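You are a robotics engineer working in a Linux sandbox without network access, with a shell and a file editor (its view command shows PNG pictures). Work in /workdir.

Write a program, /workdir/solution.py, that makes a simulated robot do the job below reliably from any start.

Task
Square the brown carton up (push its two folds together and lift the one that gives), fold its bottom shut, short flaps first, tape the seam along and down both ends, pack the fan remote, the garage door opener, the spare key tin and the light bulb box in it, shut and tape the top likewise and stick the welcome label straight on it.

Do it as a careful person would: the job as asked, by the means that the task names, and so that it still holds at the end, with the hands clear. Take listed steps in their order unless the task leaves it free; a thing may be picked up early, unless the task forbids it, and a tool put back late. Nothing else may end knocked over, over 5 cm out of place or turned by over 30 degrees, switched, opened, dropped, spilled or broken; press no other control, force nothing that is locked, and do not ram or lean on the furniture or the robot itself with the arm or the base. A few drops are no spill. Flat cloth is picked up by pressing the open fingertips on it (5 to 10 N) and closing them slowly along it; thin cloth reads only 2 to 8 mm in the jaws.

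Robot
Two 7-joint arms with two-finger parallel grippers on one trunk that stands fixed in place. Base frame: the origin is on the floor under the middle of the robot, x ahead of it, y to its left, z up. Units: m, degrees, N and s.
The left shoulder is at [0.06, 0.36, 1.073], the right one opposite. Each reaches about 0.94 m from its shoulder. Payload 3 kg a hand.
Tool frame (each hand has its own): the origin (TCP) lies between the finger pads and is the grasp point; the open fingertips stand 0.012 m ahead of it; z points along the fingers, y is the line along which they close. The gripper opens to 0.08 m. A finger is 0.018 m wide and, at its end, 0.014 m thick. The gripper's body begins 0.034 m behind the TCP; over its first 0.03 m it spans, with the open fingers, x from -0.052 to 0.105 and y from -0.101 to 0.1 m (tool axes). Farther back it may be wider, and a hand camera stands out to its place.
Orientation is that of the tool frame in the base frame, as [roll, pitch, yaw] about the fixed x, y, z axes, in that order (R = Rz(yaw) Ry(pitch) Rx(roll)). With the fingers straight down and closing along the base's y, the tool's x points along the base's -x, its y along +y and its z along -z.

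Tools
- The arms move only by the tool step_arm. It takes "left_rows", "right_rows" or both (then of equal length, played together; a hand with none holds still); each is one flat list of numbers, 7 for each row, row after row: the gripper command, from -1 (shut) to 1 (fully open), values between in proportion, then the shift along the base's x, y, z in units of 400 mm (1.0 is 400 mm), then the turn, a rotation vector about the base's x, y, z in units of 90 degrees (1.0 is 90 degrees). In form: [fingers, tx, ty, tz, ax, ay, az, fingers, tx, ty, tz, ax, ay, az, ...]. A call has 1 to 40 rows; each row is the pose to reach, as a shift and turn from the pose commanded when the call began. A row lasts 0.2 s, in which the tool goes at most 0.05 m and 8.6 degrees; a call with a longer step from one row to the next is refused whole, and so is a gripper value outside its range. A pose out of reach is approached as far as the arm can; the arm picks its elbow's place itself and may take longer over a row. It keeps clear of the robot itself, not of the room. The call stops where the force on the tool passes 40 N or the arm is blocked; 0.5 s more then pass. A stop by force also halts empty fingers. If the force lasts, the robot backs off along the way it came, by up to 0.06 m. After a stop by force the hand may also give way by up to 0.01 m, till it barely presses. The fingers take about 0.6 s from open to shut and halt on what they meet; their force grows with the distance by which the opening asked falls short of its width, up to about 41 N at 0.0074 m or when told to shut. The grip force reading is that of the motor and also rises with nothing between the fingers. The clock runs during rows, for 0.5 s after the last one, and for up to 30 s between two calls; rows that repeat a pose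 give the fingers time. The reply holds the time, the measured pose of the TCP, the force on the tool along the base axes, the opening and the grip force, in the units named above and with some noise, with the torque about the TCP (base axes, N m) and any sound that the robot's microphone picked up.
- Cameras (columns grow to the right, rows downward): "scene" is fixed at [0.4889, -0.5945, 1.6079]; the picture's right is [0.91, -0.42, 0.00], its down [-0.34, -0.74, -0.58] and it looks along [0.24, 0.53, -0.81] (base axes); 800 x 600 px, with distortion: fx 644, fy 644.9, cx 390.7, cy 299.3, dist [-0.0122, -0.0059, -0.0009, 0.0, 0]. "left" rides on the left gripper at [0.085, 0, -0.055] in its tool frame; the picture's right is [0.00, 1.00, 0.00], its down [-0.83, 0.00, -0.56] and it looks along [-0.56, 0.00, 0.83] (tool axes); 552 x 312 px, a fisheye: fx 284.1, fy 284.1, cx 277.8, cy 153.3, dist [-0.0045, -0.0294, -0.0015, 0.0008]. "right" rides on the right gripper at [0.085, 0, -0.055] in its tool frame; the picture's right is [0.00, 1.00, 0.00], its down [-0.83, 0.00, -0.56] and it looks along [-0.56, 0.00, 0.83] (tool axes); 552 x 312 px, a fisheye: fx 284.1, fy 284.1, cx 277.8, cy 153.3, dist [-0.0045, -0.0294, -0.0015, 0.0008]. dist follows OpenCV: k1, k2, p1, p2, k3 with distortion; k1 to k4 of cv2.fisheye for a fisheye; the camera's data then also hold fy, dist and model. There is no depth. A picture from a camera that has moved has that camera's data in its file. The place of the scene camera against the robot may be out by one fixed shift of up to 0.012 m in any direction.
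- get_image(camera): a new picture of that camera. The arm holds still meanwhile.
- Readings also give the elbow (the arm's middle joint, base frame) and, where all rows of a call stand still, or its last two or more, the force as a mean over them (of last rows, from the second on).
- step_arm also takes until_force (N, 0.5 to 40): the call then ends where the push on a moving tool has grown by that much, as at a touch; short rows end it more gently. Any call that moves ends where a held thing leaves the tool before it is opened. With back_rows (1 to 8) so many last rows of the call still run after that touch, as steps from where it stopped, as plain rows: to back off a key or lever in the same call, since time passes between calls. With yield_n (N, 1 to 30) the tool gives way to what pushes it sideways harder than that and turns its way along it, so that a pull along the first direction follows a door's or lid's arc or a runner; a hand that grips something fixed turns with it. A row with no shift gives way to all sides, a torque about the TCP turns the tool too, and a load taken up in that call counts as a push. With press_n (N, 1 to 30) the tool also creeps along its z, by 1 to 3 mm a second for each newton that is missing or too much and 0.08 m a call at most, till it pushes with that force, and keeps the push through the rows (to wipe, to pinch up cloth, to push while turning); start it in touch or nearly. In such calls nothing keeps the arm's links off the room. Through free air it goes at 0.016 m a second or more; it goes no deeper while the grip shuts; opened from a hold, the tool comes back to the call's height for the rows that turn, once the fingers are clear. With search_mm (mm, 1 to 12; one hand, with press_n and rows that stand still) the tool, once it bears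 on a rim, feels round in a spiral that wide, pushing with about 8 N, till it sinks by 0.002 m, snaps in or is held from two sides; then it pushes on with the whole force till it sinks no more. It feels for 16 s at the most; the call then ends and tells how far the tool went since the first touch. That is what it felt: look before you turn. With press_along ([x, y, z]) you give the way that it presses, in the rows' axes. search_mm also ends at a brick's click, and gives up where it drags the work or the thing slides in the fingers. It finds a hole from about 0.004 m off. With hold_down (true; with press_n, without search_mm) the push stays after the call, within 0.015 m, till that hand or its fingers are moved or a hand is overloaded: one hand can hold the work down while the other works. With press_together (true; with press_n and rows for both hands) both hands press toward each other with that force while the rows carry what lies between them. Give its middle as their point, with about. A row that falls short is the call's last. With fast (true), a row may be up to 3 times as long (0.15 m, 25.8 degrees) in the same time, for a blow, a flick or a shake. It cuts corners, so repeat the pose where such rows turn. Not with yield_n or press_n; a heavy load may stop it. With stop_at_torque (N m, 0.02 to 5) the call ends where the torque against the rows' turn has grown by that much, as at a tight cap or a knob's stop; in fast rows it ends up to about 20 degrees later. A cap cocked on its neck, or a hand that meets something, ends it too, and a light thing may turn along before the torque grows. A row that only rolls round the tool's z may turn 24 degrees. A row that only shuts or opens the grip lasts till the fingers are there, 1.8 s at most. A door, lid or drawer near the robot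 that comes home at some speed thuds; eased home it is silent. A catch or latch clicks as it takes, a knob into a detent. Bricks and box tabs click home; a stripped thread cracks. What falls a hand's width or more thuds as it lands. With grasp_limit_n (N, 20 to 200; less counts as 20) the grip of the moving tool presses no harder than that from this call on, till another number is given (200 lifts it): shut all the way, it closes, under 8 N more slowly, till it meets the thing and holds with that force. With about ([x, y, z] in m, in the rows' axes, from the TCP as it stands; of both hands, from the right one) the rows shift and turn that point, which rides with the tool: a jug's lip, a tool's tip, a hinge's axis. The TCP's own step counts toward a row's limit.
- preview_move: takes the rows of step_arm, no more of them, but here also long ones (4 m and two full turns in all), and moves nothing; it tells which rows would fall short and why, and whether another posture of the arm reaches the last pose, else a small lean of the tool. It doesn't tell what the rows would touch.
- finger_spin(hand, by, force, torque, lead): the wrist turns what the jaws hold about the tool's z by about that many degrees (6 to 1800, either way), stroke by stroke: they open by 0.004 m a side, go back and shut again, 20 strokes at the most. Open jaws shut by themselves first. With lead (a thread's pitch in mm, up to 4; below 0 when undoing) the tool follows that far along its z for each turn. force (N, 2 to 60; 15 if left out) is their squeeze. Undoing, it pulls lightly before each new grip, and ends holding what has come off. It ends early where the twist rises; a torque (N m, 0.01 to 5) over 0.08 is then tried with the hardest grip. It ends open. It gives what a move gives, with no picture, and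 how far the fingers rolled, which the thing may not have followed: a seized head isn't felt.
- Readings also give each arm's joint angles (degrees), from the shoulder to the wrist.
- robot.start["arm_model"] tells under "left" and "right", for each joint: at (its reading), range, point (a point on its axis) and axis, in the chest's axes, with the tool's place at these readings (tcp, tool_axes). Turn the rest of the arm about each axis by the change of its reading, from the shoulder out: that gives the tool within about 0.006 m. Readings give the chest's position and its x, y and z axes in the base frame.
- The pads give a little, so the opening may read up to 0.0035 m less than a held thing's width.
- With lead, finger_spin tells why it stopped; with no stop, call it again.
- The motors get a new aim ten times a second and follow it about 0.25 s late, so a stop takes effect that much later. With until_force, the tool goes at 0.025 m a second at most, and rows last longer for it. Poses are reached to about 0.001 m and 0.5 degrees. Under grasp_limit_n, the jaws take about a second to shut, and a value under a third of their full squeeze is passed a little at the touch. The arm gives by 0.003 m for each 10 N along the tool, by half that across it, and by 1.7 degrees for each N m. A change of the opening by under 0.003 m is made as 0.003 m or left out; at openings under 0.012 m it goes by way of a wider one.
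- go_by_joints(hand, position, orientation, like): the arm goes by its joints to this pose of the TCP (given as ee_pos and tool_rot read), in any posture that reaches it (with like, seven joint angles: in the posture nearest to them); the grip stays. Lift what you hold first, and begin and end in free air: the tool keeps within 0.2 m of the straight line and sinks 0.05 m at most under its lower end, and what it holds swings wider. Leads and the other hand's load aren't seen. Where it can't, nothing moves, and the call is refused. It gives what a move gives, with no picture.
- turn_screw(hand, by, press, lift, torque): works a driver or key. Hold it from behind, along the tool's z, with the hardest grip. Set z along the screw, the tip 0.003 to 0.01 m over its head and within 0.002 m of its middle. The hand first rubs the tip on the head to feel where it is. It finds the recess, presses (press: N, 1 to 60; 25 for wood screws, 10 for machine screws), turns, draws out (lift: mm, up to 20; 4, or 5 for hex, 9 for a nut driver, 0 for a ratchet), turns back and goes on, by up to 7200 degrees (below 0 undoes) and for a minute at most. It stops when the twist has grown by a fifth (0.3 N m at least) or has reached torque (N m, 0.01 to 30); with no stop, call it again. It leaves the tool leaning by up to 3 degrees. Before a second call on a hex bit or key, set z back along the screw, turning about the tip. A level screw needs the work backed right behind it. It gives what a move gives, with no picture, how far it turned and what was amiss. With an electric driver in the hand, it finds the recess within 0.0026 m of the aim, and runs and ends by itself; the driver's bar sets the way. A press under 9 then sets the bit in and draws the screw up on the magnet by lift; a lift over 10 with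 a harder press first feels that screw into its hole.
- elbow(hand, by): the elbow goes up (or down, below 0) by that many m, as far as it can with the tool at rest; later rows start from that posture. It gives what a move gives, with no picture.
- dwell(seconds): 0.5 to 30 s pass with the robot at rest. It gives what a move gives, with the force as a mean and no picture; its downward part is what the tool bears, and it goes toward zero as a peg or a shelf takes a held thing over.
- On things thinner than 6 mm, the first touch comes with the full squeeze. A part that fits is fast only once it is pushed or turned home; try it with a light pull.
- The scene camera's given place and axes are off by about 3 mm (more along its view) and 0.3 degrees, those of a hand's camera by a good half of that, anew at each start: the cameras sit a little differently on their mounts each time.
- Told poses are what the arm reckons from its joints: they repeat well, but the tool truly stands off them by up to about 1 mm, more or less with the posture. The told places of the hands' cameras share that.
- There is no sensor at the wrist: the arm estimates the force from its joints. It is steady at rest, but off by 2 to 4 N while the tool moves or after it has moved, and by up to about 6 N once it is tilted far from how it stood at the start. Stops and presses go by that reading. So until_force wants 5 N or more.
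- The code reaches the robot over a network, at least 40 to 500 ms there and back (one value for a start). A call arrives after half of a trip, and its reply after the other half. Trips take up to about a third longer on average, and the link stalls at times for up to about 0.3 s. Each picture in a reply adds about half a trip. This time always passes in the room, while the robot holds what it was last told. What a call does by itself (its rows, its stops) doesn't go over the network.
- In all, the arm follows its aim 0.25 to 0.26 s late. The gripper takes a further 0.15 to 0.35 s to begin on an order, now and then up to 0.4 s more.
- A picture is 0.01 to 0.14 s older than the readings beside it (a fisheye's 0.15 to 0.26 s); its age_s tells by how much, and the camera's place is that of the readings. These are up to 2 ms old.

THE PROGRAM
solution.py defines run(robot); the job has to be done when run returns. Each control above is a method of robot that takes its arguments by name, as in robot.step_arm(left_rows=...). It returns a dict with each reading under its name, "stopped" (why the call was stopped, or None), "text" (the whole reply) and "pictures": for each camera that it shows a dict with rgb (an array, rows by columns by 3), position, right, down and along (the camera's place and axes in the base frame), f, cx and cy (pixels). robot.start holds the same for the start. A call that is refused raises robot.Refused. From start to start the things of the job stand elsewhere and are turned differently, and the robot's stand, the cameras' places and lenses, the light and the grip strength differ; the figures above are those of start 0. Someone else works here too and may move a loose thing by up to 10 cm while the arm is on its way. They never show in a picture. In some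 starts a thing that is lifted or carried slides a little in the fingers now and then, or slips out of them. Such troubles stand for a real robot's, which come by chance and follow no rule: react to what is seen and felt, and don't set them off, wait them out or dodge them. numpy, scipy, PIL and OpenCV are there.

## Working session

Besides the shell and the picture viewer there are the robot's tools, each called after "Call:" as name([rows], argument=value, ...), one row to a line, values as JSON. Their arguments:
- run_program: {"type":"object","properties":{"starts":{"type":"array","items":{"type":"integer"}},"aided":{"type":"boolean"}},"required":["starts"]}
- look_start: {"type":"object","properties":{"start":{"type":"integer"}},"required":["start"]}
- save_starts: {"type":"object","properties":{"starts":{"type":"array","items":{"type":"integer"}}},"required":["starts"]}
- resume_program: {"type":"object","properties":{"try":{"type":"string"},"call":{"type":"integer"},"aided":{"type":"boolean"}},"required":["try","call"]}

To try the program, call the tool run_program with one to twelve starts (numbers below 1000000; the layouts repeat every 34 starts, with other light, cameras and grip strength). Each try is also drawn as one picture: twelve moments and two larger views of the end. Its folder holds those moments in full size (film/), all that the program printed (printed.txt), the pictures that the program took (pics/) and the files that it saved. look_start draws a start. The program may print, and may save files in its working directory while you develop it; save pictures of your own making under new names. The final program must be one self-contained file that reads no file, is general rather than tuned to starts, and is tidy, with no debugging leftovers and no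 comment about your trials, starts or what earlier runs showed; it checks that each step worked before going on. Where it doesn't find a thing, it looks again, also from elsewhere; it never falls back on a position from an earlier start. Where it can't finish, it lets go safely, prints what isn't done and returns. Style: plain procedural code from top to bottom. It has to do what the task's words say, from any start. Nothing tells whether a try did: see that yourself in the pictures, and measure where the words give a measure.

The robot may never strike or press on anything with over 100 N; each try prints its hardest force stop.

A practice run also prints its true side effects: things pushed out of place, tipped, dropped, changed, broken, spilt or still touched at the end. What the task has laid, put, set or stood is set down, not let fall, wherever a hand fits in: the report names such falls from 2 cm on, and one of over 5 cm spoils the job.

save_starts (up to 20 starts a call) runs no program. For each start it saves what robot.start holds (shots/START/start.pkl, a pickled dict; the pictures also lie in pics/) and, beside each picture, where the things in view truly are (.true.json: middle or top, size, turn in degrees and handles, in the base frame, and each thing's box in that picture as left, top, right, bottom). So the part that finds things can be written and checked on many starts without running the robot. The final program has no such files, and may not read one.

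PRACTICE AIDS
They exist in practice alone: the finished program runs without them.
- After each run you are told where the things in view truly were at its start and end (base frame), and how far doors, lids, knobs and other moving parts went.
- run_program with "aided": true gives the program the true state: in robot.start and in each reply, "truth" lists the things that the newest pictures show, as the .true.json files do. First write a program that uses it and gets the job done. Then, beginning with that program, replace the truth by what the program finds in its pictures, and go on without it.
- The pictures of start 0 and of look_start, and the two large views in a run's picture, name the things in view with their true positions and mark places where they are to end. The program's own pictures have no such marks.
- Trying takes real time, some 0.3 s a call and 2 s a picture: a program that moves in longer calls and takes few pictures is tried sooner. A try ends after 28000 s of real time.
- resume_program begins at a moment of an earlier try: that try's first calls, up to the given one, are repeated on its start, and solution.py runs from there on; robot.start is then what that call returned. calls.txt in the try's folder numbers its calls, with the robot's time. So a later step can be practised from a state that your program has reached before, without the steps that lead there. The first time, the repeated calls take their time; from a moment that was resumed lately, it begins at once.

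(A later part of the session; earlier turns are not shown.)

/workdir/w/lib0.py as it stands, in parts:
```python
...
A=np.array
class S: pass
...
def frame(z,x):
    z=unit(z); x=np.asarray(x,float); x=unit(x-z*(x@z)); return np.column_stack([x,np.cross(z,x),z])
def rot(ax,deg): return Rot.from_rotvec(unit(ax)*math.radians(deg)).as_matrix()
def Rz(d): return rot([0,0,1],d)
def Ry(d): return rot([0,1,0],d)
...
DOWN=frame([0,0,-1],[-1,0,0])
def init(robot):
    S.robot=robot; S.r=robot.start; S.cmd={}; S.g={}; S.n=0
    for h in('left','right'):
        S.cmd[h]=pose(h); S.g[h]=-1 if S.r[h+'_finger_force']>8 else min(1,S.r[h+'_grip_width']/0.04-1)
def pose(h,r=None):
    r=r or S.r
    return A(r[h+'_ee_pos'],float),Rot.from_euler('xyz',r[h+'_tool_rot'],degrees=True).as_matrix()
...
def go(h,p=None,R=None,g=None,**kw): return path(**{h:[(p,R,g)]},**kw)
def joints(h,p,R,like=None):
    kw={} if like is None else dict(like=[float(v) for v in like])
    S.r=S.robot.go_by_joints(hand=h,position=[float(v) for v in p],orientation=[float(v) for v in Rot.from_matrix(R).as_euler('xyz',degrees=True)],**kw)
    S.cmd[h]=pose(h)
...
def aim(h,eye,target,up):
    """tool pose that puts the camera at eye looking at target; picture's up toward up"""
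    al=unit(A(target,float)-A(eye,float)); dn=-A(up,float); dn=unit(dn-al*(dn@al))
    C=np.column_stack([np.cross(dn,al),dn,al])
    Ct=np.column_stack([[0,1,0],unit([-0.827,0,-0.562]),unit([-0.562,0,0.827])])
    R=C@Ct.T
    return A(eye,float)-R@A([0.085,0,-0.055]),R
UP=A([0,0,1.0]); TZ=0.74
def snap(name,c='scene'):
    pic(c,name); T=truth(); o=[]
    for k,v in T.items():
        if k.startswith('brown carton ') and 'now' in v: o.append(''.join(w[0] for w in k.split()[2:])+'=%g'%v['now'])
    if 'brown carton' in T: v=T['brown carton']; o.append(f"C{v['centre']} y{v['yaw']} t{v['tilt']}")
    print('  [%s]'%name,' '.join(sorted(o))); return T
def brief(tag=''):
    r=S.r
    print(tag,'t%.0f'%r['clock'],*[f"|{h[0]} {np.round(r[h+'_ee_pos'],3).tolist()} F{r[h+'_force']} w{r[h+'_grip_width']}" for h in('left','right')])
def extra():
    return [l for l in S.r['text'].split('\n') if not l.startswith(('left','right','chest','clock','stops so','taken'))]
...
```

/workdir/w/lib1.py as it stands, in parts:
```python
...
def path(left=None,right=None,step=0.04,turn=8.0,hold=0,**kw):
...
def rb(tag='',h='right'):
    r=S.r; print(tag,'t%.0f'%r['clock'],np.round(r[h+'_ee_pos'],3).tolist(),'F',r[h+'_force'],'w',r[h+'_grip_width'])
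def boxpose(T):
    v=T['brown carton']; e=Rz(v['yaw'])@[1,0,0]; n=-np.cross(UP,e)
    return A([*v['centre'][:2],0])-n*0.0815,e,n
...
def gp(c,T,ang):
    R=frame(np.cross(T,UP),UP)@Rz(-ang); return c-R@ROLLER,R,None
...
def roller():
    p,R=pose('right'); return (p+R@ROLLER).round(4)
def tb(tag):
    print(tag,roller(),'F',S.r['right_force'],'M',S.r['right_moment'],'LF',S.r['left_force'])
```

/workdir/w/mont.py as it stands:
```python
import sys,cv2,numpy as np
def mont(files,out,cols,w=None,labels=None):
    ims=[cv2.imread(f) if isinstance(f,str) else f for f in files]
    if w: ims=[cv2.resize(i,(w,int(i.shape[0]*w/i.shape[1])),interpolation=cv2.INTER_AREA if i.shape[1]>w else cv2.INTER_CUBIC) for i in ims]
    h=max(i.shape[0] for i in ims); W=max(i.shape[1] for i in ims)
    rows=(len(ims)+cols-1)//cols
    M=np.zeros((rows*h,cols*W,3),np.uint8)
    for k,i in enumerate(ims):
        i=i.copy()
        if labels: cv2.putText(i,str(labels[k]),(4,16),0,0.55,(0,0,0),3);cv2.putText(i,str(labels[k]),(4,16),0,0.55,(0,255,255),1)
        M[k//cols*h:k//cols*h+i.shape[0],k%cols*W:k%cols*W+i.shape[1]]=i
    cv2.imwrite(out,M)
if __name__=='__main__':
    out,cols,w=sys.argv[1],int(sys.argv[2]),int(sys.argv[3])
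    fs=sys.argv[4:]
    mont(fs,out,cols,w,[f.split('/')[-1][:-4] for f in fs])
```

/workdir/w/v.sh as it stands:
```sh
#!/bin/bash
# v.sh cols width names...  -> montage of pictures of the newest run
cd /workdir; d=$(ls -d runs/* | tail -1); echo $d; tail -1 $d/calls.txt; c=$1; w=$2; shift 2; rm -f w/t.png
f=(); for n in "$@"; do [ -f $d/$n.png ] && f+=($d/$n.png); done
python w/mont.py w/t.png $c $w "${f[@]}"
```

Call:
resume_program(try="runs/031_start19", call=192, aided=true)

```text
start 19: the program ran to its end; ended at 326 s after 33 calls; force stops 0; side effects: ho carton back bottom is still touched; ho gun is still touched; picture: runs/036_start19/film.png
truly, at the start (base frame, m): brown carton middle [0.634, -0.133, 0.742], turned -83.0 degrees; fan remote middle [0.723, 0.176, 0.75], turned -26.0 degrees; brown carton inside top [0.59, -0.139, 0.823], turned -83.0 degrees; garage door opener middle [0.478, 0.138, 0.75], turned 42.0 degrees; spare key tin middle [0.593, 0.082, 0.752], turned 43.0 degrees; light bulb box middle [0.679, 0.067, 0.759], turned -82.0 degrees; welcome label middle [0.821, 0.051, 0.815], turned -100.0 degrees; globe bulb middle [0.53, 0.438, 0.772], turned -90.0 degrees; brown carton back bottom flap middle [0.564, -0.304, 0.751], turned to 0.0 degrees (shut 90.0, open 0.0); brown carton back wall middle [0.654, -0.292, 0.751], turned to 178.0 degrees (shut 90.0, open 0.0); brown carton right bottom flap middle [0.571, -0.333, 0.745], turned to -0.0 degrees (shut 90.0, open 0.0); brown carton right wall middle [0.658, -0.322, 0.745], turned to 2.0 degrees (shut 90.0, open 0.0); finial nut middle [0.53, 0.482, 0.774], turned -90.0 degrees; brown carton back top flap middle [0.745, -0.28, 0.751], turned to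 0.0 degrees (shut 90.0, open 0.0); center post middle [0.53, 0.525, 0.791], turned -90.0 degrees; brown carton right top flap middle [0.745, -0.311, 0.745], turned to -0.0 degrees (shut 90.0, open 0.0)
truly, at the end (base frame, m): brown carton middle [0.582, -0.279, 0.871], turned 2.0 degrees; brown carton inside top [0.58, -0.197, 0.916], turned 2.0 degrees; garage door opener middle [0.478, 0.138, 0.75], turned 42.0 degrees; spare key tin middle [0.593, 0.082, 0.752], turned 43.0 degrees; light bulb box middle [0.681, 0.067, 0.759], turned -80.0 degrees; brown carton back bottom flap middle [0.579, -0.156, 0.922], turned to 90.3 degrees (shut 90.0, open 0.0); red tape gun middle [0.391, -0.355, 1.183], turned -23.0 degrees; brown carton back wall middle [0.578, -0.115, 0.871], turned to 90.0 degrees (shut 90.0, open 0.0); brown carton right bottom flap middle [0.651, -0.195, 0.918], turned to 90.4 degrees (shut 90.0, open 0.0); brown carton front bottom flap middle [0.581, -0.238, 0.922], turned to 90.1 degrees (shut 90.0, open 0.0); brown carton right wall middle [0.692, -0.194, 0.871], turned to 90.0 degrees (shut 90.0, open 0.0); brown carton back top flap middle [0.578, -0.116, 0.78], turned to 0.8 degrees (shut 90.0, open 0.0); brown carton left top flap middle [0.468, -0.2, 0.784], turned to 0.0 degrees (shut 90.0, open 0.0); label feeder middle [0.846, 0.047, 0.777], turned -100.0 degrees
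truly, parts that move: brown carton back bottom flap turns from 90 (shut) to 0 (open) degrees: 0 at the start, 0 to 90.3 on the way, 90.3 at the end; brown carton back wall turns from 90 (shut) to 0 (open) degrees: 178 at the start, 90 to 178 on the way, 90 at the end; brown carton right bottom flap turns from 90 (shut) to 0 (open) degrees: -0 at the start, -0 to 90.6 on the way, 90.4 at the end; brown carton right wall turns from 90 (shut) to 0 (open) degrees: 2 at the start, 2 to 90 on the way, 90 at the end; brown carton back top flap turns from 90 (shut) to 0 (open) degrees: 0 at the start, -2.2 to 1 on the way, 0.8 at the end; brown carton right top flap turns from 90 (shut) to 0 (open) degrees: -0 at the start, -0 to -0 on the way, -0 at the end; brown carton front bottom flap turns from 90 (shut) to 0 (open) degrees: 90.2 at the start, 90.1 to 90.2 on the way, 90.1 at the end; brown carton left bottom flap turns from 90 (shut) to 0 (open) degrees: 90.4 at the start, 90.4 to 90.4 on the way, 90.4 at the end
  [s] C[0.572, -0.281, 0.871] y1.0 t90 bbf=90.3 btf=0.1 bw=90 fbf=90.2 ftf=1.4 lbf=90.4 ltf=0 lw=90 rbf=90.6 rw=90
y10 t289 [0.571, -0.139, 0.936] F [-4.2, 1.3, 15.8] w 0.0398
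  + t290 [0.585, -0.14, 0.936] F [-7.0, 0.1, 17.3] w 0.0398
  [s] C[0.586, -0.282, 0.871] y1.0 t90 bbf=90.3 btf=-0.2 bw=90 fbf=90.2 ftf=1.2 ltf=0 rbf=90.6 rw=90
  - t292 [0.574, -0.137, 0.937] F [3.0, 0.7, 14.1] w 0.0393
  [s] C[0.576, -0.28, 0.871] y1.0 t90 bbf=90.3 btf=0.7 bw=90 fbf=90.2 ftf=0.5 ltf=0 rbf=90.5 rw=90
y25 t296 [0.575, -0.132, 0.938] F [-2.5, -2.6, 15.0] w 0.0396
  + t298 [0.588, -0.133, 0.938] F [-6.3, -2.4, 13.9] w 0.0395
  [s] C[0.588, -0.281, 0.871] y1.0 t90 bbf=90.3 btf=-0.3 bw=90 fbf=90.1 ftf=1 ltf=0 rbf=90.5 rw=90
  - t300 [0.577, -0.131, 0.938] F [3.5, -1.4, 12.0] w 0.0393
  [s] C[0.579, -0.279, 0.871] y1.0 t90 bbf=90.3 btf=0.6 bw=90 fbf=90.1 ftf=0.6 ltf=0 rbf=90.4 rw=90
y45 t304 [0.578, -0.129, 0.938] F [-1.9, -0.8, 15.9] w 0.0396
  + t306 [0.591, -0.13, 0.938] F [-7.1, -0.3, 17.1] w 0.0393
  [s] C[0.59, -0.281, 0.871] y1.0 t90 bbf=90.3 btf=-0.6 bw=90 fbf=90.1 ftf=1.4 ltf=0 rbf=90.4 rw=90
  - t308 [0.582, -0.128, 0.938] F [5.2, -2.5, 14.9] w 0.0393
  [s] C[0.582, -0.279, 0.871] y2.0 t90 bbf=90.3 btf=0.8 bw=90 fbf=90.1 ftf=0.3 ltf=0 rbf=90.4 rw=90
x25 t315 [0.573, -0.188, 0.938] F [-1.9, -1.3, 15.8] w 0.0398
  + t316 [0.587, -0.191, 0.938] F [-7.4, -0.6, 16.5] w 0.0398
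  [s] C[0.592, -0.282, 0.871] y2.0 t90 bbf=90.3 bw=90 fbf=90.1 ftf=1.8 ltf=0 rbf=90.4 rw=90
  - t318 [0.577, -0.188, 0.938] F [5.5, -1.1, 14.9] w 0.0398
  [s] C[0.582, -0.279, 0.871] y2.0 t90 bbf=90.3 bw=90 fbf=90.1 ftf=0 ltf=0 rbf=90.4 rw=90
s25 t323 [0.58, -0.132, 0.938] F [-2.5, -0.5, 15.8] w 0.0
  + t324 [0.593, -0.133, 0.938] F [-6.6, -1.8, 16.5] w 0.0
  [s] C[0.592, -0.28, 0.871] y1.0 t90 bbf=90.3 btf=-0.6 bw=90 fbf=90.1 ftf=1.4 ltf=0 rbf=90.4 rw=90
  - t326 [0.583, -0.131, 0.938] F [4.0, -0.5, 14.7] w 0.0
  [s] C[0.582, -0.279, 0.871] y2.0 t90 bbf=90.3 btf=0.8 bw=90 fbf=90.1 ftf=0.7 ltf=0 rbf=90.4 rw=90
```

```bash
cd /workdir
cat >> w/lib1.py <<'E'
def sync(h): S.cmd[h]=pose(h)
def lean(d,a): return -UP*math.cos(math.radians(a))+A(d)*math.sin(math.radians(a))
E
cat > w/e1.py <<'E'
def run(robot):
    init(robot); top=0.924; e=A([1.,0,0]); C=A([0.569,-0.198,0]); m=A([0,1.,0])
    R=frame(lean(-m,25),m); T=C+e*0.03+m*0.055+UP*(top+0.008)-R[:,2]*0.012
    path(left=[(T+A([0,0.1,0.08]),R,0.0),(T+UP*0.012,None,None)]); rb('l','left')
    go('left',T,press_n=22,press_along=[0,0,-1],hold_down=True,hold=8); rb('l','left')
    go('right',S.cmd['right'][0]+UP*0.004,hold=2); tb('lift'); sync('right')
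    d=e*0.05
    path(left=[(S.cmd['left'][0]+d,None,None)],right=[(S.cmd['right'][0]+d,None,None)],step=0.004,hold=1); tb('shift'); rb('l','left')
    go('left',S.cmd['left'][0]-e*0.001,press_n=25,press_along=[0,0,-1],hold_down=True,hold=8); rb('l','left')
    C,e,n=boxpose(snap('s','left')); print(C,e)
    E=C-e*0.11375+UP*top; sync('right')
    go('right',press_n=8,press_along=[0,0,-1],hold=6); tb('touch')
    z=roller()[2]-top
    go('right',*gp(E+e*0.008+UP*z,-e,45),step=0.005,turn=4,hold=1,press_n=8,press_along=[0,0,-1]); tb('pre')
    K=E-UP*0.003
    path(right=[gp(K+0.0155*(UP*math.cos(f)-e*math.sin(f)),-e,45+f*9) for f in np.radians([10,30,50,70,90])]+[gp(K-e*0.0155-UP*0.01,-e,60)],step=0.005,turn=4,hold=1); tb('round'); sync('right')
    go('right',press_n=6,press_along=[1,0,0],hold=8); tb('wall')
    x=(roller()-E)@e
    go('right',*gp(E+e*x-UP*0.055,-e,60),step=0.004,turn=4,hold=2,press_n=6,press_along=[1,0,0]); tb('down'); snap('a','left')
    go('right',S.cmd['right'][0]-e*0.012,step=0.004); tb('away'); 
    go('left',S.cmd['left'][0]+A([0,0.05,0.08]))
    p,R=aim('left',[0.43,-0.07,0.93],[0.5,-0.2,0.88],-UP)
    path(left=[(p+A([0,0.02,0.06]),R,None),(p,R,None)]); snap('d','left')
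E
cat w/lib0.py w/lib1.py w/e1.py > solution.py
```

```text
(no output)
```

Call:
resume_program(try="runs/030_start19", call=172, aided=true)

```text
start 19: the program ran to its end; ended at 286 s after 16 calls; force stops 1, the hardest at 40 N; side effects: ho gun is still touched; picture: runs/037_start19/film.png
truly, at the start (base frame, m): brown carton middle [0.634, -0.133, 0.742], turned -83.0 degrees; fan remote middle [0.723, 0.176, 0.75], turned -26.0 degrees; brown carton inside top [0.59, -0.139, 0.823], turned -83.0 degrees; garage door opener middle [0.478, 0.138, 0.75], turned 42.0 degrees; spare key tin middle [0.593, 0.082, 0.752], turned 43.0 degrees; light bulb box middle [0.679, 0.067, 0.759], turned -82.0 degrees; welcome label middle [0.821, 0.051, 0.815], turned -100.0 degrees; globe bulb middle [0.53, 0.438, 0.772], turned -90.0 degrees; brown carton back bottom flap middle [0.564, -0.304, 0.751], turned to 0.0 degrees (shut 90.0, open 0.0); brown carton back wall middle [0.654, -0.292, 0.751], turned to 178.0 degrees (shut 90.0, open 0.0); brown carton right bottom flap middle [0.571, -0.333, 0.745], turned to -0.0 degrees (shut 90.0, open 0.0); brown carton right wall middle [0.658, -0.322, 0.745], turned to 2.0 degrees (shut 90.0, open 0.0); finial nut middle [0.53, 0.482, 0.774], turned -90.0 degrees; brown carton back top flap middle [0.745, -0.28, 0.751], turned to 0.0 degrees (shut 90.0, open 0.0); center post middle [0.53, 0.525, 0.791], turned -90.0 degrees; brown carton right top flap middle [0.745, -0.311, 0.745], turned to -0.0 degrees (shut 90.0, open 0.0)
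truly, at the end (base frame, m): brown carton middle [0.621, -0.27, 0.871], turned 1.0 degrees; brown carton inside top [0.619, -0.188, 0.916], turned 1.0 degrees; garage door opener middle [0.478, 0.138, 0.75], turned 42.0 degrees; spare key tin middle [0.593, 0.082, 0.752], turned 43.0 degrees; welcome label middle [0.821, 0.051, 0.815], turned -100.0 degrees; red tape gun middle [0.387, -0.215, 0.98], turned -14.0 degrees; brown carton left bottom flap middle [0.548, -0.189, 0.918], turned to 90.4 degrees (shut 90.0, open 0.0); brown carton left wall middle [0.507, -0.19, 0.871], turned to 89.9 degrees (shut 90.0, open 0.0); brown carton back bottom flap middle [0.618, -0.147, 0.922], turned to 90.3 degrees (shut 90.0, open 0.0); brown carton back wall middle [0.617, -0.106, 0.871], turned to 90.1 degrees (shut 90.0, open 0.0); brown carton front bottom flap middle [0.62, -0.229, 0.922], turned to 90.1 degrees (shut 90.0, open 0.0); brown carton left top flap middle [0.507, -0.19, 0.784], turned to 0.0 degrees (shut 90.0, open 0.0); brown carton back top flap middle [0.617, -0.107, 0.78], turned to 1.5 degrees (shut 90.0, open 0.0); brown carton front top flap middle [0.621, -0.27, 0.78], turned to -0.0 degrees (shut 90.0, open 0.0); brown carton right wall middle [0.731, -0.185, 0.871], turned to 89.9 degrees (shut 90.0, open 0.0); label feeder middle [0.846, 0.047, 0.777], turned -100.0 degrees
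truly, parts that move: brown carton back bottom flap turns from 90 (shut) to 0 (open) degrees: 0 at the start, 0 to 90.3 on the way, 90.3 at the end; brown carton back wall turns from 90 (shut) to 0 (open) degrees: 178 at the start, 90 to 178 on the way, 90.1 at the end; brown carton right bottom flap turns from 90 (shut) to 0 (open) degrees: -0 at the start, -0 to 90.6 on the way, 90.6 at the end; brown carton right wall turns from 90 (shut) to 0 (open) degrees: 2 at the start, 2 to 90 on the way, 89.9 at the end; brown carton back top flap turns from 90 (shut) to 0 (open) degrees: 0 at the start, -0.5 to 1.5 on the way, 1.5 at the end; brown carton right top flap turns from 90 (shut) to 0 (open) degrees: -0 at the start, -0 to -0 on the way, -0 at the end; brown carton front bottom flap turns from 90 (shut) to 0 (open) degrees: 90.2 at the start, 90.1 to 90.2 on the way, 90.1 at the end; brown carton left bottom flap turns from 90 (shut) to 0 (open) degrees: 90.4 at the start, 90.4 to 90.4 on the way, 90.4 at the end
l t255 [0.599, -0.138, 0.955] F [-0.6, -1.7, 1.1] w 0.0398
l t257 [0.599, -0.14, 0.938] F [-7.1, 0.6, 22.2] w 0.0396
lift [ 0.4908 -0.1998  0.9356] F [-2.4, 0.1, -2.2] M [-0.13, -0.22, -0.41] LF [-6.9, 0.0, 22.2]
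shift [ 0.5415 -0.1997  0.9358] F [-1.5, 1.1, -0.9] M [-0.54, -0.2, -0.18] LF [-9.3, 0.6, 21.3]
l t262 [0.648, -0.14, 0.938] F [-9.3, 0.6, 21.3] w 0.0393
l t264 [0.648, -0.14, 0.938] F [-8.1, -0.5, 23.9] w 0.0393
  [s] C[0.619, -0.28, 0.871] y1.0 t90 bbf=90.3 btf=-0.4 bw=90 fbf=90.2 ftf=1.2 lbf=90.4 ltf=0 lw=90 rw=90
[ 0.61757763 -0.19851241  0.        ] [0.9998477  0.01745241 0.        ]
touch [ 0.5434 -0.1994  0.9342] F [-0.3, 0.6, 5.2] M [-0.47, -0.54, 0.02] LF [-8.0, -0.2, 23.7]
pre [ 0.5114 -0.2012  0.9343] F [-1.1, 1.7, -2.3] M [-0.09, -0.1, -0.11] LF [-7.9, -0.2, 23.7]
round [ 0.4878 -0.2002  0.911 ] F [-1.7, 0.0, 0.2] M [-0.49, -0.16, -0.17] LF [-7.0, 0.2, 25.0]
wall [ 0.4931 -0.2003  0.9119] F [-1.9, -1.1, 0.3] M [-0.59, -0.18, -0.38] LF [-7.1, -0.1, 25.0]
down [ 0.4937 -0.1998  0.8657] F [-5.6, 0.6, -1.2] M [-0.39, 0.32, -0.15] LF [-6.5, -0.2, 24.8]
  [a] C[0.619, -0.28, 0.871] y1.0 t90 bbf=90.3 btf=-0.3 bw=90.1 fbf=90.1 ftf=1.1 lbf=90.4 ltf=0 lw=89.9 rw=89.9
away [ 0.4845 -0.2003  0.8681] F [-0.6, -0.6, -2.9] M [-0.1, -0.05, -0.04] LF [-6.5, -0.1, 24.7]
  [d] C[0.621, -0.27, 0.871] y1.0 t90 bbf=90.3 btf=1.5 bw=90.1 fbf=90.1 ftf=-0 lbf=90.4 ltf=0 lw=89.9
```

```bash
cd /workdir; w/v.sh 1 1100 d; tail -12 $(ls -d runs/* | tail -1)/calls.txt
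```

```text
runs/037_start19
188 285.9 s get_image
177 264.1 s step_arm
178 264.2 s get_image
179 266.3 s step_arm
180 270.1 s step_arm
181 275.3 s step_arm
182 277.7 s step_arm
183 280.9 s step_arm
184 281.0 s get_image
185 282.2 s step_arm
186 283.6 s step_arm
187 285.8 s step_arm
188 285.9 s get_image
```

View /workdir/w/t.png

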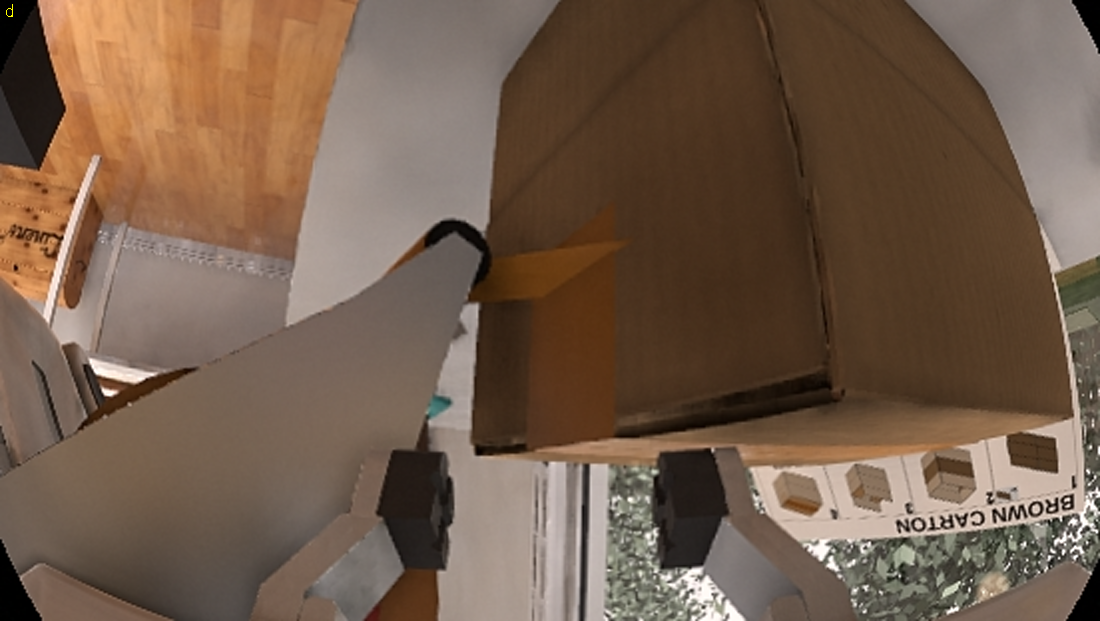

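```bash
cd /workdir
cat > w/e1.py <<'E'
def run(robot):
    init(robot); top=0.924; e=Rz(1)@[1,0,0]; C=A([0.6176,-0.1985,0])
    c=roller()+e*0.001
    for a in(50,44,38,33,28):
        go('right',*gp(c,-e,a),step=0.005,turn=4,hold=1); tb(a); print(extra())
    go('right',S.cmd['right'][0]-e*0.04,step=0.005); tb('away'); print(extra()) 
    go('left',S.cmd['left'][0]+A([0,0.0,0.03]))
    p,R=aim('left',[0.41,-0.02,0.94],[0.5,-0.2,0.88],-UP)
    path(left=[([0.6,-0.02,1.05],None,None),(p+A([0,0.02,0.06]),R,None),(p,R,None)]); snap('d','left')
E
cat w/lib0.py w/lib1.py w/e1.py > solution.py
```

```text
(no output)
```

Call:
resume_program(try="runs/037_start19", call=184, aided=true)

```text
start 19: the program ran to its end; ended at 296 s after 9 calls; force stops 0; side effects: ho gun is still touched; picture: runs/038_start19/film.png
truly, at the start (base frame, m): brown carton middle [0.634, -0.133, 0.742], turned -83.0 degrees; fan remote middle [0.723, 0.176, 0.75], turned -26.0 degrees; brown carton inside top [0.59, -0.139, 0.823], turned -83.0 degrees; garage door opener middle [0.478, 0.138, 0.75], turned 42.0 degrees; spare key tin middle [0.593, 0.082, 0.752], turned 43.0 degrees; light bulb box middle [0.679, 0.067, 0.759], turned -82.0 degrees; welcome label middle [0.821, 0.051, 0.815], turned -100.0 degrees; globe bulb middle [0.53, 0.438, 0.772], turned -90.0 degrees; brown carton back bottom flap middle [0.564, -0.304, 0.751], turned to 0.0 degrees (shut 90.0, open 0.0); brown carton back wall middle [0.654, -0.292, 0.751], turned to 178.0 degrees (shut 90.0, open 0.0); brown carton right bottom flap middle [0.571, -0.333, 0.745], turned to -0.0 degrees (shut 90.0, open 0.0); brown carton right wall middle [0.658, -0.322, 0.745], turned to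 2.0 degrees (shut 90.0, open 0.0); finial nut middle [0.53, 0.482, 0.774], turned -90.0 degrees; brown carton back top flap middle [0.745, -0.28, 0.751], turned to 0.0 degrees (shut 90.0, open 0.0); center post middle [0.53, 0.525, 0.791], turned -90.0 degrees; brown carton right top flap middle [0.745, -0.311, 0.745], turned to -0.0 degrees (shut 90.0, open 0.0)
truly, at the end (base frame, m): brown carton middle [0.622, -0.278, 0.871], turned 1.0 degrees; fan remote middle [0.723, 0.176, 0.75], turned -26.0 degrees; garage door opener middle [0.478, 0.138, 0.75], turned 42.0 degrees; light bulb box middle [0.681, 0.067, 0.759], turned -80.0 degrees; welcome label middle [0.821, 0.051, 0.815], turned -100.0 degrees; red tape gun middle [0.435, -0.202, 1.016], turned -1.0 degrees; brown carton left wall middle [0.509, -0.198, 0.871], turned to 90.0 degrees (shut 90.0, open 0.0); brown carton left bottom flap middle [0.549, -0.197, 0.918], turned to 90.4 degrees (shut 90.0, open 0.0); brown carton back bottom flap middle [0.62, -0.155, 0.922], turned to 90.3 degrees (shut 90.0, open 0.0); brown carton back wall middle [0.619, -0.114, 0.871], turned to 90.0 degrees (shut 90.0, open 0.0); brown carton left top flap middle [0.509, -0.198, 0.784], turned to 0.0 degrees (shut 90.0, open 0.0); brown carton front bottom flap middle [0.621, -0.237, 0.922], turned to 90.1 degrees (shut 90.0, open 0.0); brown carton back top flap middle [0.619, -0.115, 0.78], turned to 1.4 degrees (shut 90.0, open 0.0); brown carton front top flap middle [0.622, -0.278, 0.78], turned to -0.1 degrees (shut 90.0, open 0.0)
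truly, parts that move: brown carton back bottom flap turns from 90 (shut) to 0 (open) degrees: 0 at the start, 0 to 90.3 on the way, 90.3 at the end; brown carton back wall turns from 90 (shut) to 0 (open) degrees: 178 at the start, 90 to 178 on the way, 90 at the end; brown carton right bottom flap turns from 90 (shut) to 0 (open) degrees: -0 at the start, -0 to 90.6 on the way, 90.6 at the end; brown carton right wall turns from 90 (shut) to 0 (open) degrees: 2 at the start, 2 to 90 on the way, 90 at the end; brown carton back top flap turns from 90 (shut) to 0 (open) degrees: 0 at the start, -0.5 to 1.4 on the way, 1.4 at the end; brown carton right top flap turns from 90 (shut) to 0 (open) degrees: -0 at the start, -0 to -0 on the way, -0 at the end; brown carton front bottom flap turns from 90 (shut) to 0 (open) degrees: 90.2 at the start, 90.1 to 90.2 on the way, 90.1 at the end; brown carton left bottom flap turns from 90 (shut) to 0 (open) degrees: 90.4 at the start, 90.4 to 90.4 on the way, 90.4 at the end
50 [ 0.4943 -0.1998  0.865 ] F [-5.9, -0.9, -3.1] M [-0.16, 0.48, -0.37] LF [-5.9, -0.3, 24.9]
[]
44 [ 0.4944 -0.2002  0.8657] F [-7.5, -0.1, -3.2] M [-0.25, 0.41, -0.43] LF [-6.5, 0.5, 25.5]
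[]
38 [ 0.493  -0.1996  0.8661] F [-10.9, -0.6, -0.9] M [-0.43, 0.72, -0.34] LF [-5.2, 0.1, 24.7]
['heard: snap']
33 [ 0.4919 -0.1985  0.8669] F [-13.9, -1.7, 3.7] M [-0.23, 0.57, -0.26] LF [-3.0, 0.1, 23.9]
[]
28 [ 0.4914 -0.1979  0.8688] F [-17.4, 0.2, 11.4] M [-0.34, 0.71, -0.25] LF [-1.0, 0.4, 23.5]
[]
away [ 0.4587 -0.2019  0.8669] F [0.2, 0.6, -2.4] M [-0.07, -0.21, -0.02] LF [-2.2, 0.7, 24.5]
[]
   off left [-0.001  0.002 -0.017] 1 [31.0, 40.1, 8.2, 82.9, 21.2, 44.1, -67.2]
   off left [-0.     0.001 -0.016] 1 [27.9, 19.5, 30.8, 125.2, 81.2, -3.7, -92.1]
  [d] C[0.622, -0.278, 0.871] y1.0 t90 bbf=90.3 btf=1.4 bw=90 fbf=90.1 ftf=-0.1 lbf=90.4 ltf=0 lw=90
```

```bash
cd /workdir; w/v.sh 1 1100 d
```

```text
runs/038_start19
193 295.8 s get_image
```

View /workdir/w/t.png

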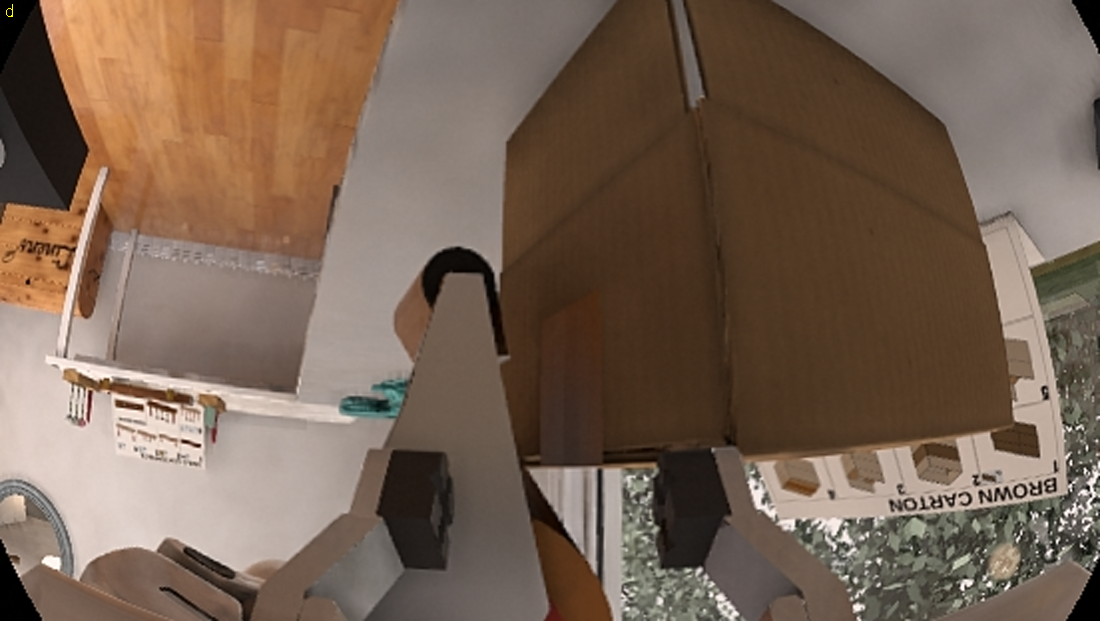

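```bash
cd /workdir
cat > w/e1.py <<'E'
def roll(P,half,m,r0,z1,x1):
    def ps(h,r,p,out):
        s=1 if h=='left' else -1
        R=rot(m,r)@frame(-s*m,UP)@Ry(-10)
        return p+s*m*(half+out+0.0015)-R[:,2]*0.012,R,0.0
    H=('left','right')
    path(**{h:[ps(h,r0,P+UP*0.1,0.05),ps(h,r0,P,0.03)] for h in H}); brief('pre'); print(S.r['left_joint angles'],S.r['right_joint angles'])
    path(**{h:[ps(h,r0,P,-0.005)] for h in H},step=0.006,hold=1); brief('sq')
    Q=A([x1,P[1],z1]); hi=0.955
    path(**{h:[ps(h,r0,A([P[0],P[1],hi]),-0.005),ps(h,r0+90,A([x1,P[1],hi]),-0.005),ps(h,r0+90,Q+UP*0.008,-0.005)] for h in H},step=0.02,turn=6); brief('rolled'); snap('r%d'%r0,'left')
    path(**{h:[ps(h,r0+90,Q,-0.005)] for h in H},step=0.004,hold=1); brief('down')
    path(**{h:[ps(h,r0+90,Q,0.03),ps(h,r0+90,Q+UP*0.06,0.05)] for h in H},step=0.015); print(S.r['left_joint angles'],S.r['right_joint angles'])
def run(robot):
    init(robot)
    G=A([0.691,-0.54,0.769])+[0,-0.1,0]; Q=Rz(-2); gr=G+Q@[-0.04,-0.0175,0]
    path(left=[([0.5,0.1,1.05],DOWN,None)],right=[(S.cmd['right'][0]+[0.02,-0.05,0.1],None,None)])
    joints('right',gr+UP*0.22,Q@DOWN,[8.6,-17.8,7.9,147.7,3.2,50,14])
    go('right',gr+UP*0.01); go('right',gr,step=0.004,hold=1); rb('gun'); go('right',g=0.5); go('right',gr+UP*0.25); print(snap('g','right').get('red tape gun'))
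    C=A([0.6206,-0.1965,0]); e=Rz(1)@[1,0,0]; m=np.cross(UP,e)
    roll(C-e*0.04+UP*0.894,0.08325,m,-45,0.894,0.66); T=snap('a'); T=snap('b','left'); print(T.get('brown carton'))
    roll(A([0.66-0.055,C[1],0.894]),0.08325,m,-90,0.825,0.64); T=snap('c'); T=snap('d','left'); print(T.get('brown carton'),T.get('brown carton inside'))
    for k,v in T.items():
        if 'top flap' in k or 'wall' in k: print(k,v['centre'],v['pivot'])
E
cat w/lib0.py w/lib1.py w/e1.py > solution.py
```

```text
(no output)
```

Call:
resume_program(try="runs/038_start19", call=193, aided=true)

```text
start 19: the program ran to its end; ended at 353 s after 25 calls; force stops 0; side effects: none; picture: runs/039_start19/film.png
truly, at the start (base frame, m): brown carton middle [0.634, -0.133, 0.742], turned -83.0 degrees; fan remote middle [0.723, 0.176, 0.75], turned -26.0 degrees; brown carton inside top [0.59, -0.139, 0.823], turned -83.0 degrees; garage door opener middle [0.478, 0.138, 0.75], turned 42.0 degrees; spare key tin middle [0.593, 0.082, 0.752], turned 43.0 degrees; light bulb box middle [0.679, 0.067, 0.759], turned -82.0 degrees; welcome label middle [0.821, 0.051, 0.815], turned -100.0 degrees; globe bulb middle [0.53, 0.438, 0.772], turned -90.0 degrees; brown carton back bottom flap middle [0.564, -0.304, 0.751], turned to 0.0 degrees (shut 90.0, open 0.0); brown carton back wall middle [0.654, -0.292, 0.751], turned to 178.0 degrees (shut 90.0, open 0.0); brown carton right bottom flap middle [0.571, -0.333, 0.745], turned to -0.0 degrees (shut 90.0, open 0.0); brown carton right wall middle [0.658, -0.322, 0.745], turned to 2.0 degrees (shut 90.0, open 0.0); finial nut middle [0.53, 0.482, 0.774], turned -90.0 degrees; brown carton back top flap middle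 [0.745, -0.28, 0.751], turned to 0.0 degrees (shut 90.0, open 0.0); center post middle [0.53, 0.525, 0.791], turned -90.0 degrees; brown carton right top flap middle [0.745, -0.311, 0.745], turned to -0.0 degrees (shut 90.0, open 0.0)
truly, at the end (base frame, m): brown carton middle [0.56, -0.28, 0.853], turned -90.0 degrees; fan remote middle [0.723, 0.176, 0.75], turned -26.0 degrees; brown carton inside top [0.604, -0.199, 0.851], turned -90.0 degrees; spare key tin middle [0.593, 0.082, 0.752], turned 43.0 degrees; light bulb box middle [0.681, 0.067, 0.759], turned -80.0 degrees; welcome label middle [0.821, 0.051, 0.815], turned -100.0 degrees; brown carton back wall middle [0.56, -0.116, 0.854], turned to 88.0 degrees (shut 90.0, open 0.0); brown carton front bottom flap middle [0.61, -0.24, 0.852], turned to 90.0 degrees (shut 90.0, open 0.0); brown carton back bottom flap middle [0.61, -0.157, 0.855], turned to 90.1 degrees (shut 90.0, open 0.0); brown carton left bottom flap middle [0.606, -0.194, 0.925], turned to 89.9 degrees (shut 90.0, open 0.0); brown carton left wall middle [0.56, -0.194, 0.965], turned to 92.0 degrees (shut 90.0, open 0.0); brown carton back top flap middle [0.468, -0.117, 0.854], turned to 0.6 degrees (shut 90.0, open 0.0); brown carton front top flap middle [0.468, -0.279, 0.853], turned to 1.2 degrees (shut 90.0, open 0.0); brown carton left top flap middle [0.472, -0.194, 0.965], turned to 0.0 degrees (shut 90.0, open 0.0); label feeder middle [0.846, 0.047, 0.777], turned -100.0 degrees; brown carton right top flap middle [0.472, -0.202, 0.743], turned to 1.2 degrees (shut 90.0, open 0.0)
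truly, parts that move: brown carton back bottom flap turns from 90 (shut) to 0 (open) degrees: 0 at the start, 0 to 90.3 on the way, 90.1 at the end; brown carton back wall turns from 90 (shut) to 0 (open) degrees: 178 at the start, 88 to 178 on the way, 88 at the end; brown carton right bottom flap turns from 90 (shut) to 0 (open) degrees: -0 at the start, -0 to 89.9 on the way, 89.9 at the end; brown carton right wall turns from 90 (shut) to 0 (open) degrees: 2 at the start, 2 to 92 on the way, 92 at the end; brown carton back top flap turns from 90 (shut) to 0 (open) degrees: 0 at the start, -0.3 to 1.4 on the way, 0.6 at the end; brown carton right top flap turns from 90 (shut) to 0 (open) degrees: -0 at the start, -0 to 1.2 on the way, 1.2 at the end; brown carton front bottom flap turns from 90 (shut) to 0 (open) degrees: 90.1 at the start, 90 to 90.1 on the way, 90 at the end; brown carton left wall turns from 90 (shut) to 0 (open) degrees: 89.9 at the start, 89.9 to 92 on the way, 92 at the end
, 83.9, 81.5, 112.4, 78.3, 11.8, -66.8]
   off right [-0.003  0.     0.053] 2 [-31.7, 29.9, 13.6, 120.3, 77.6, 90.3, -61.2]
pre t341 |l [0.597, -0.07, 0.95] F[-1.7, -1.5, 1.2] w0.0398 |r [0.603, -0.323, 0.947] F[-2.2, 0.6, 2.8] w0.0399
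[-35.8, 83.9, 81.5, 112.4, 78.3, 11.8, -66.8] [-31.7, 29.9, 13.6, 120.3, 77.6, 90.3, -61.2]
   off left [-0.003  0.004  0.055] 9 [-30.1, 82.3, 80.6, 107.7, 83.5, 12.0, -69.9]
   off right [-0.002 -0.005  0.053] 2 [-29.8, 28.6, 15.1, 122.4, 80.2, 87.3, -61.9]
sq t343 |l [0.598, -0.101, 0.949] F[-1.1, 7.1, 2.9] w0.0393 |r [0.603, -0.293, 0.947] F[-3.2, -11.5, 3.8] w0.0398
   off left [-0.001  0.006  0.057] 9 [-16.4, 65.1, 58.5, 97.6, 67.8, 29.5, 48.4]
   off right [-0.002 -0.004  0.056] 2 [-22.7, 39.3, 11.0, 106.9, 68.1, 84.8, 32.9]
rolled t349 |l [0.637, -0.099, 0.892] F[-0.4, 8.7, 7.5] w0.0398 |r [0.64, -0.292, 0.891] F[-1.4, -9.5, 12.9] w0.0399
  [r-90] C[0.56, -0.28, 0.853] y-92.0 t92 bbf=90.2 btf=0.6 bw=88 fbf=90 ftf=1.2 lbf=89.9 ltf=0 lw=92 rtf=1.2 rw=92
   off left [-0.002  0.005  0.059] 10 [-16.2, 65.8, 58.1, 97.2, 67.7, 29.9, 48.2]
   off right [-0.001 -0.004  0.057] 2 [-22.6, 40.3, 10.9, 106.4, 68.0, 84.5, 32.5]
down t350 |l [0.637, -0.1, 0.886] F[-0.4, 9.6, 11.1] w0.0398 |r [0.64, -0.292, 0.884] F[-2.7, -7.5, 11.6] w0.0399
   off left [-0.003  0.001  0.055] 9 [-25.2, 56.1, 61.1, 106.2, 69.0, 32.2, 51.0]
   off right [-0.003 -0.     0.052] 2 [-26.2, 34.8, 9.1, 106.0, 65.4, 90.3, 36.4]
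[-25.2, 56.1, 61.1, 106.2, 69.0, 32.2, 51.0] [-26.2, 34.8, 9.1, 106.0, 65.4, 90.3, 36.4]
  [c] C[0.56, -0.28, 0.853] y-90.0 t92 bbf=90.1 btf=0.6 bw=88 fbf=90 ftf=1.2 lbf=89.9 ltf=0 lw=92 rtf=1.2 rw=92
  [d] C[0.56, -0.28, 0.853] y-90.0 t92 bbf=90.1 btf=0.6 bw=88 fbf=90 ftf=1.2 lbf=89.9 ltf=0 lw=92 rtf=1.2 rw=92
{'name': 'brown carton', 'centre': [0.56, -0.28, 0.853], 'size': [0.22, 0.101, 0.004], 'yaw': -90.0, 'tilt': 92, 'foot_top_z': [0.744, 0.963]} {'name': 'brown carton inside', 'top': [0.604, -0.199, 0.851], 'size': [0.208, 0.148], 'yaw': -90.0}
brown carton back wall [0.56, -0.116, 0.854] [0.56, -0.122, 0.744]
brown carton left wall [0.56, -0.194, 0.965] [0.56, -0.114, 0.964]
brown carton back top flap [0.468, -0.117, 0.854] [0.509, -0.116, 0.854]
brown carton front top flap [0.468, -0.279, 0.853] [0.509, -0.28, 0.853]
brown carton left top flap [0.472, -0.194, 0.965] [0.513, -0.194, 0.965]
brown carton right wall [0.56, -0.202, 0.742] [0.56, -0.282, 0.743]
brown carton right top flap [0.472, -0.202, 0.743] [0.513, -0.202, 0.742]
```

```bash
cd /workdir; w/v.sh 2 800 a c
```

```text
runs/039_start19
218 352.9 s get_image
```

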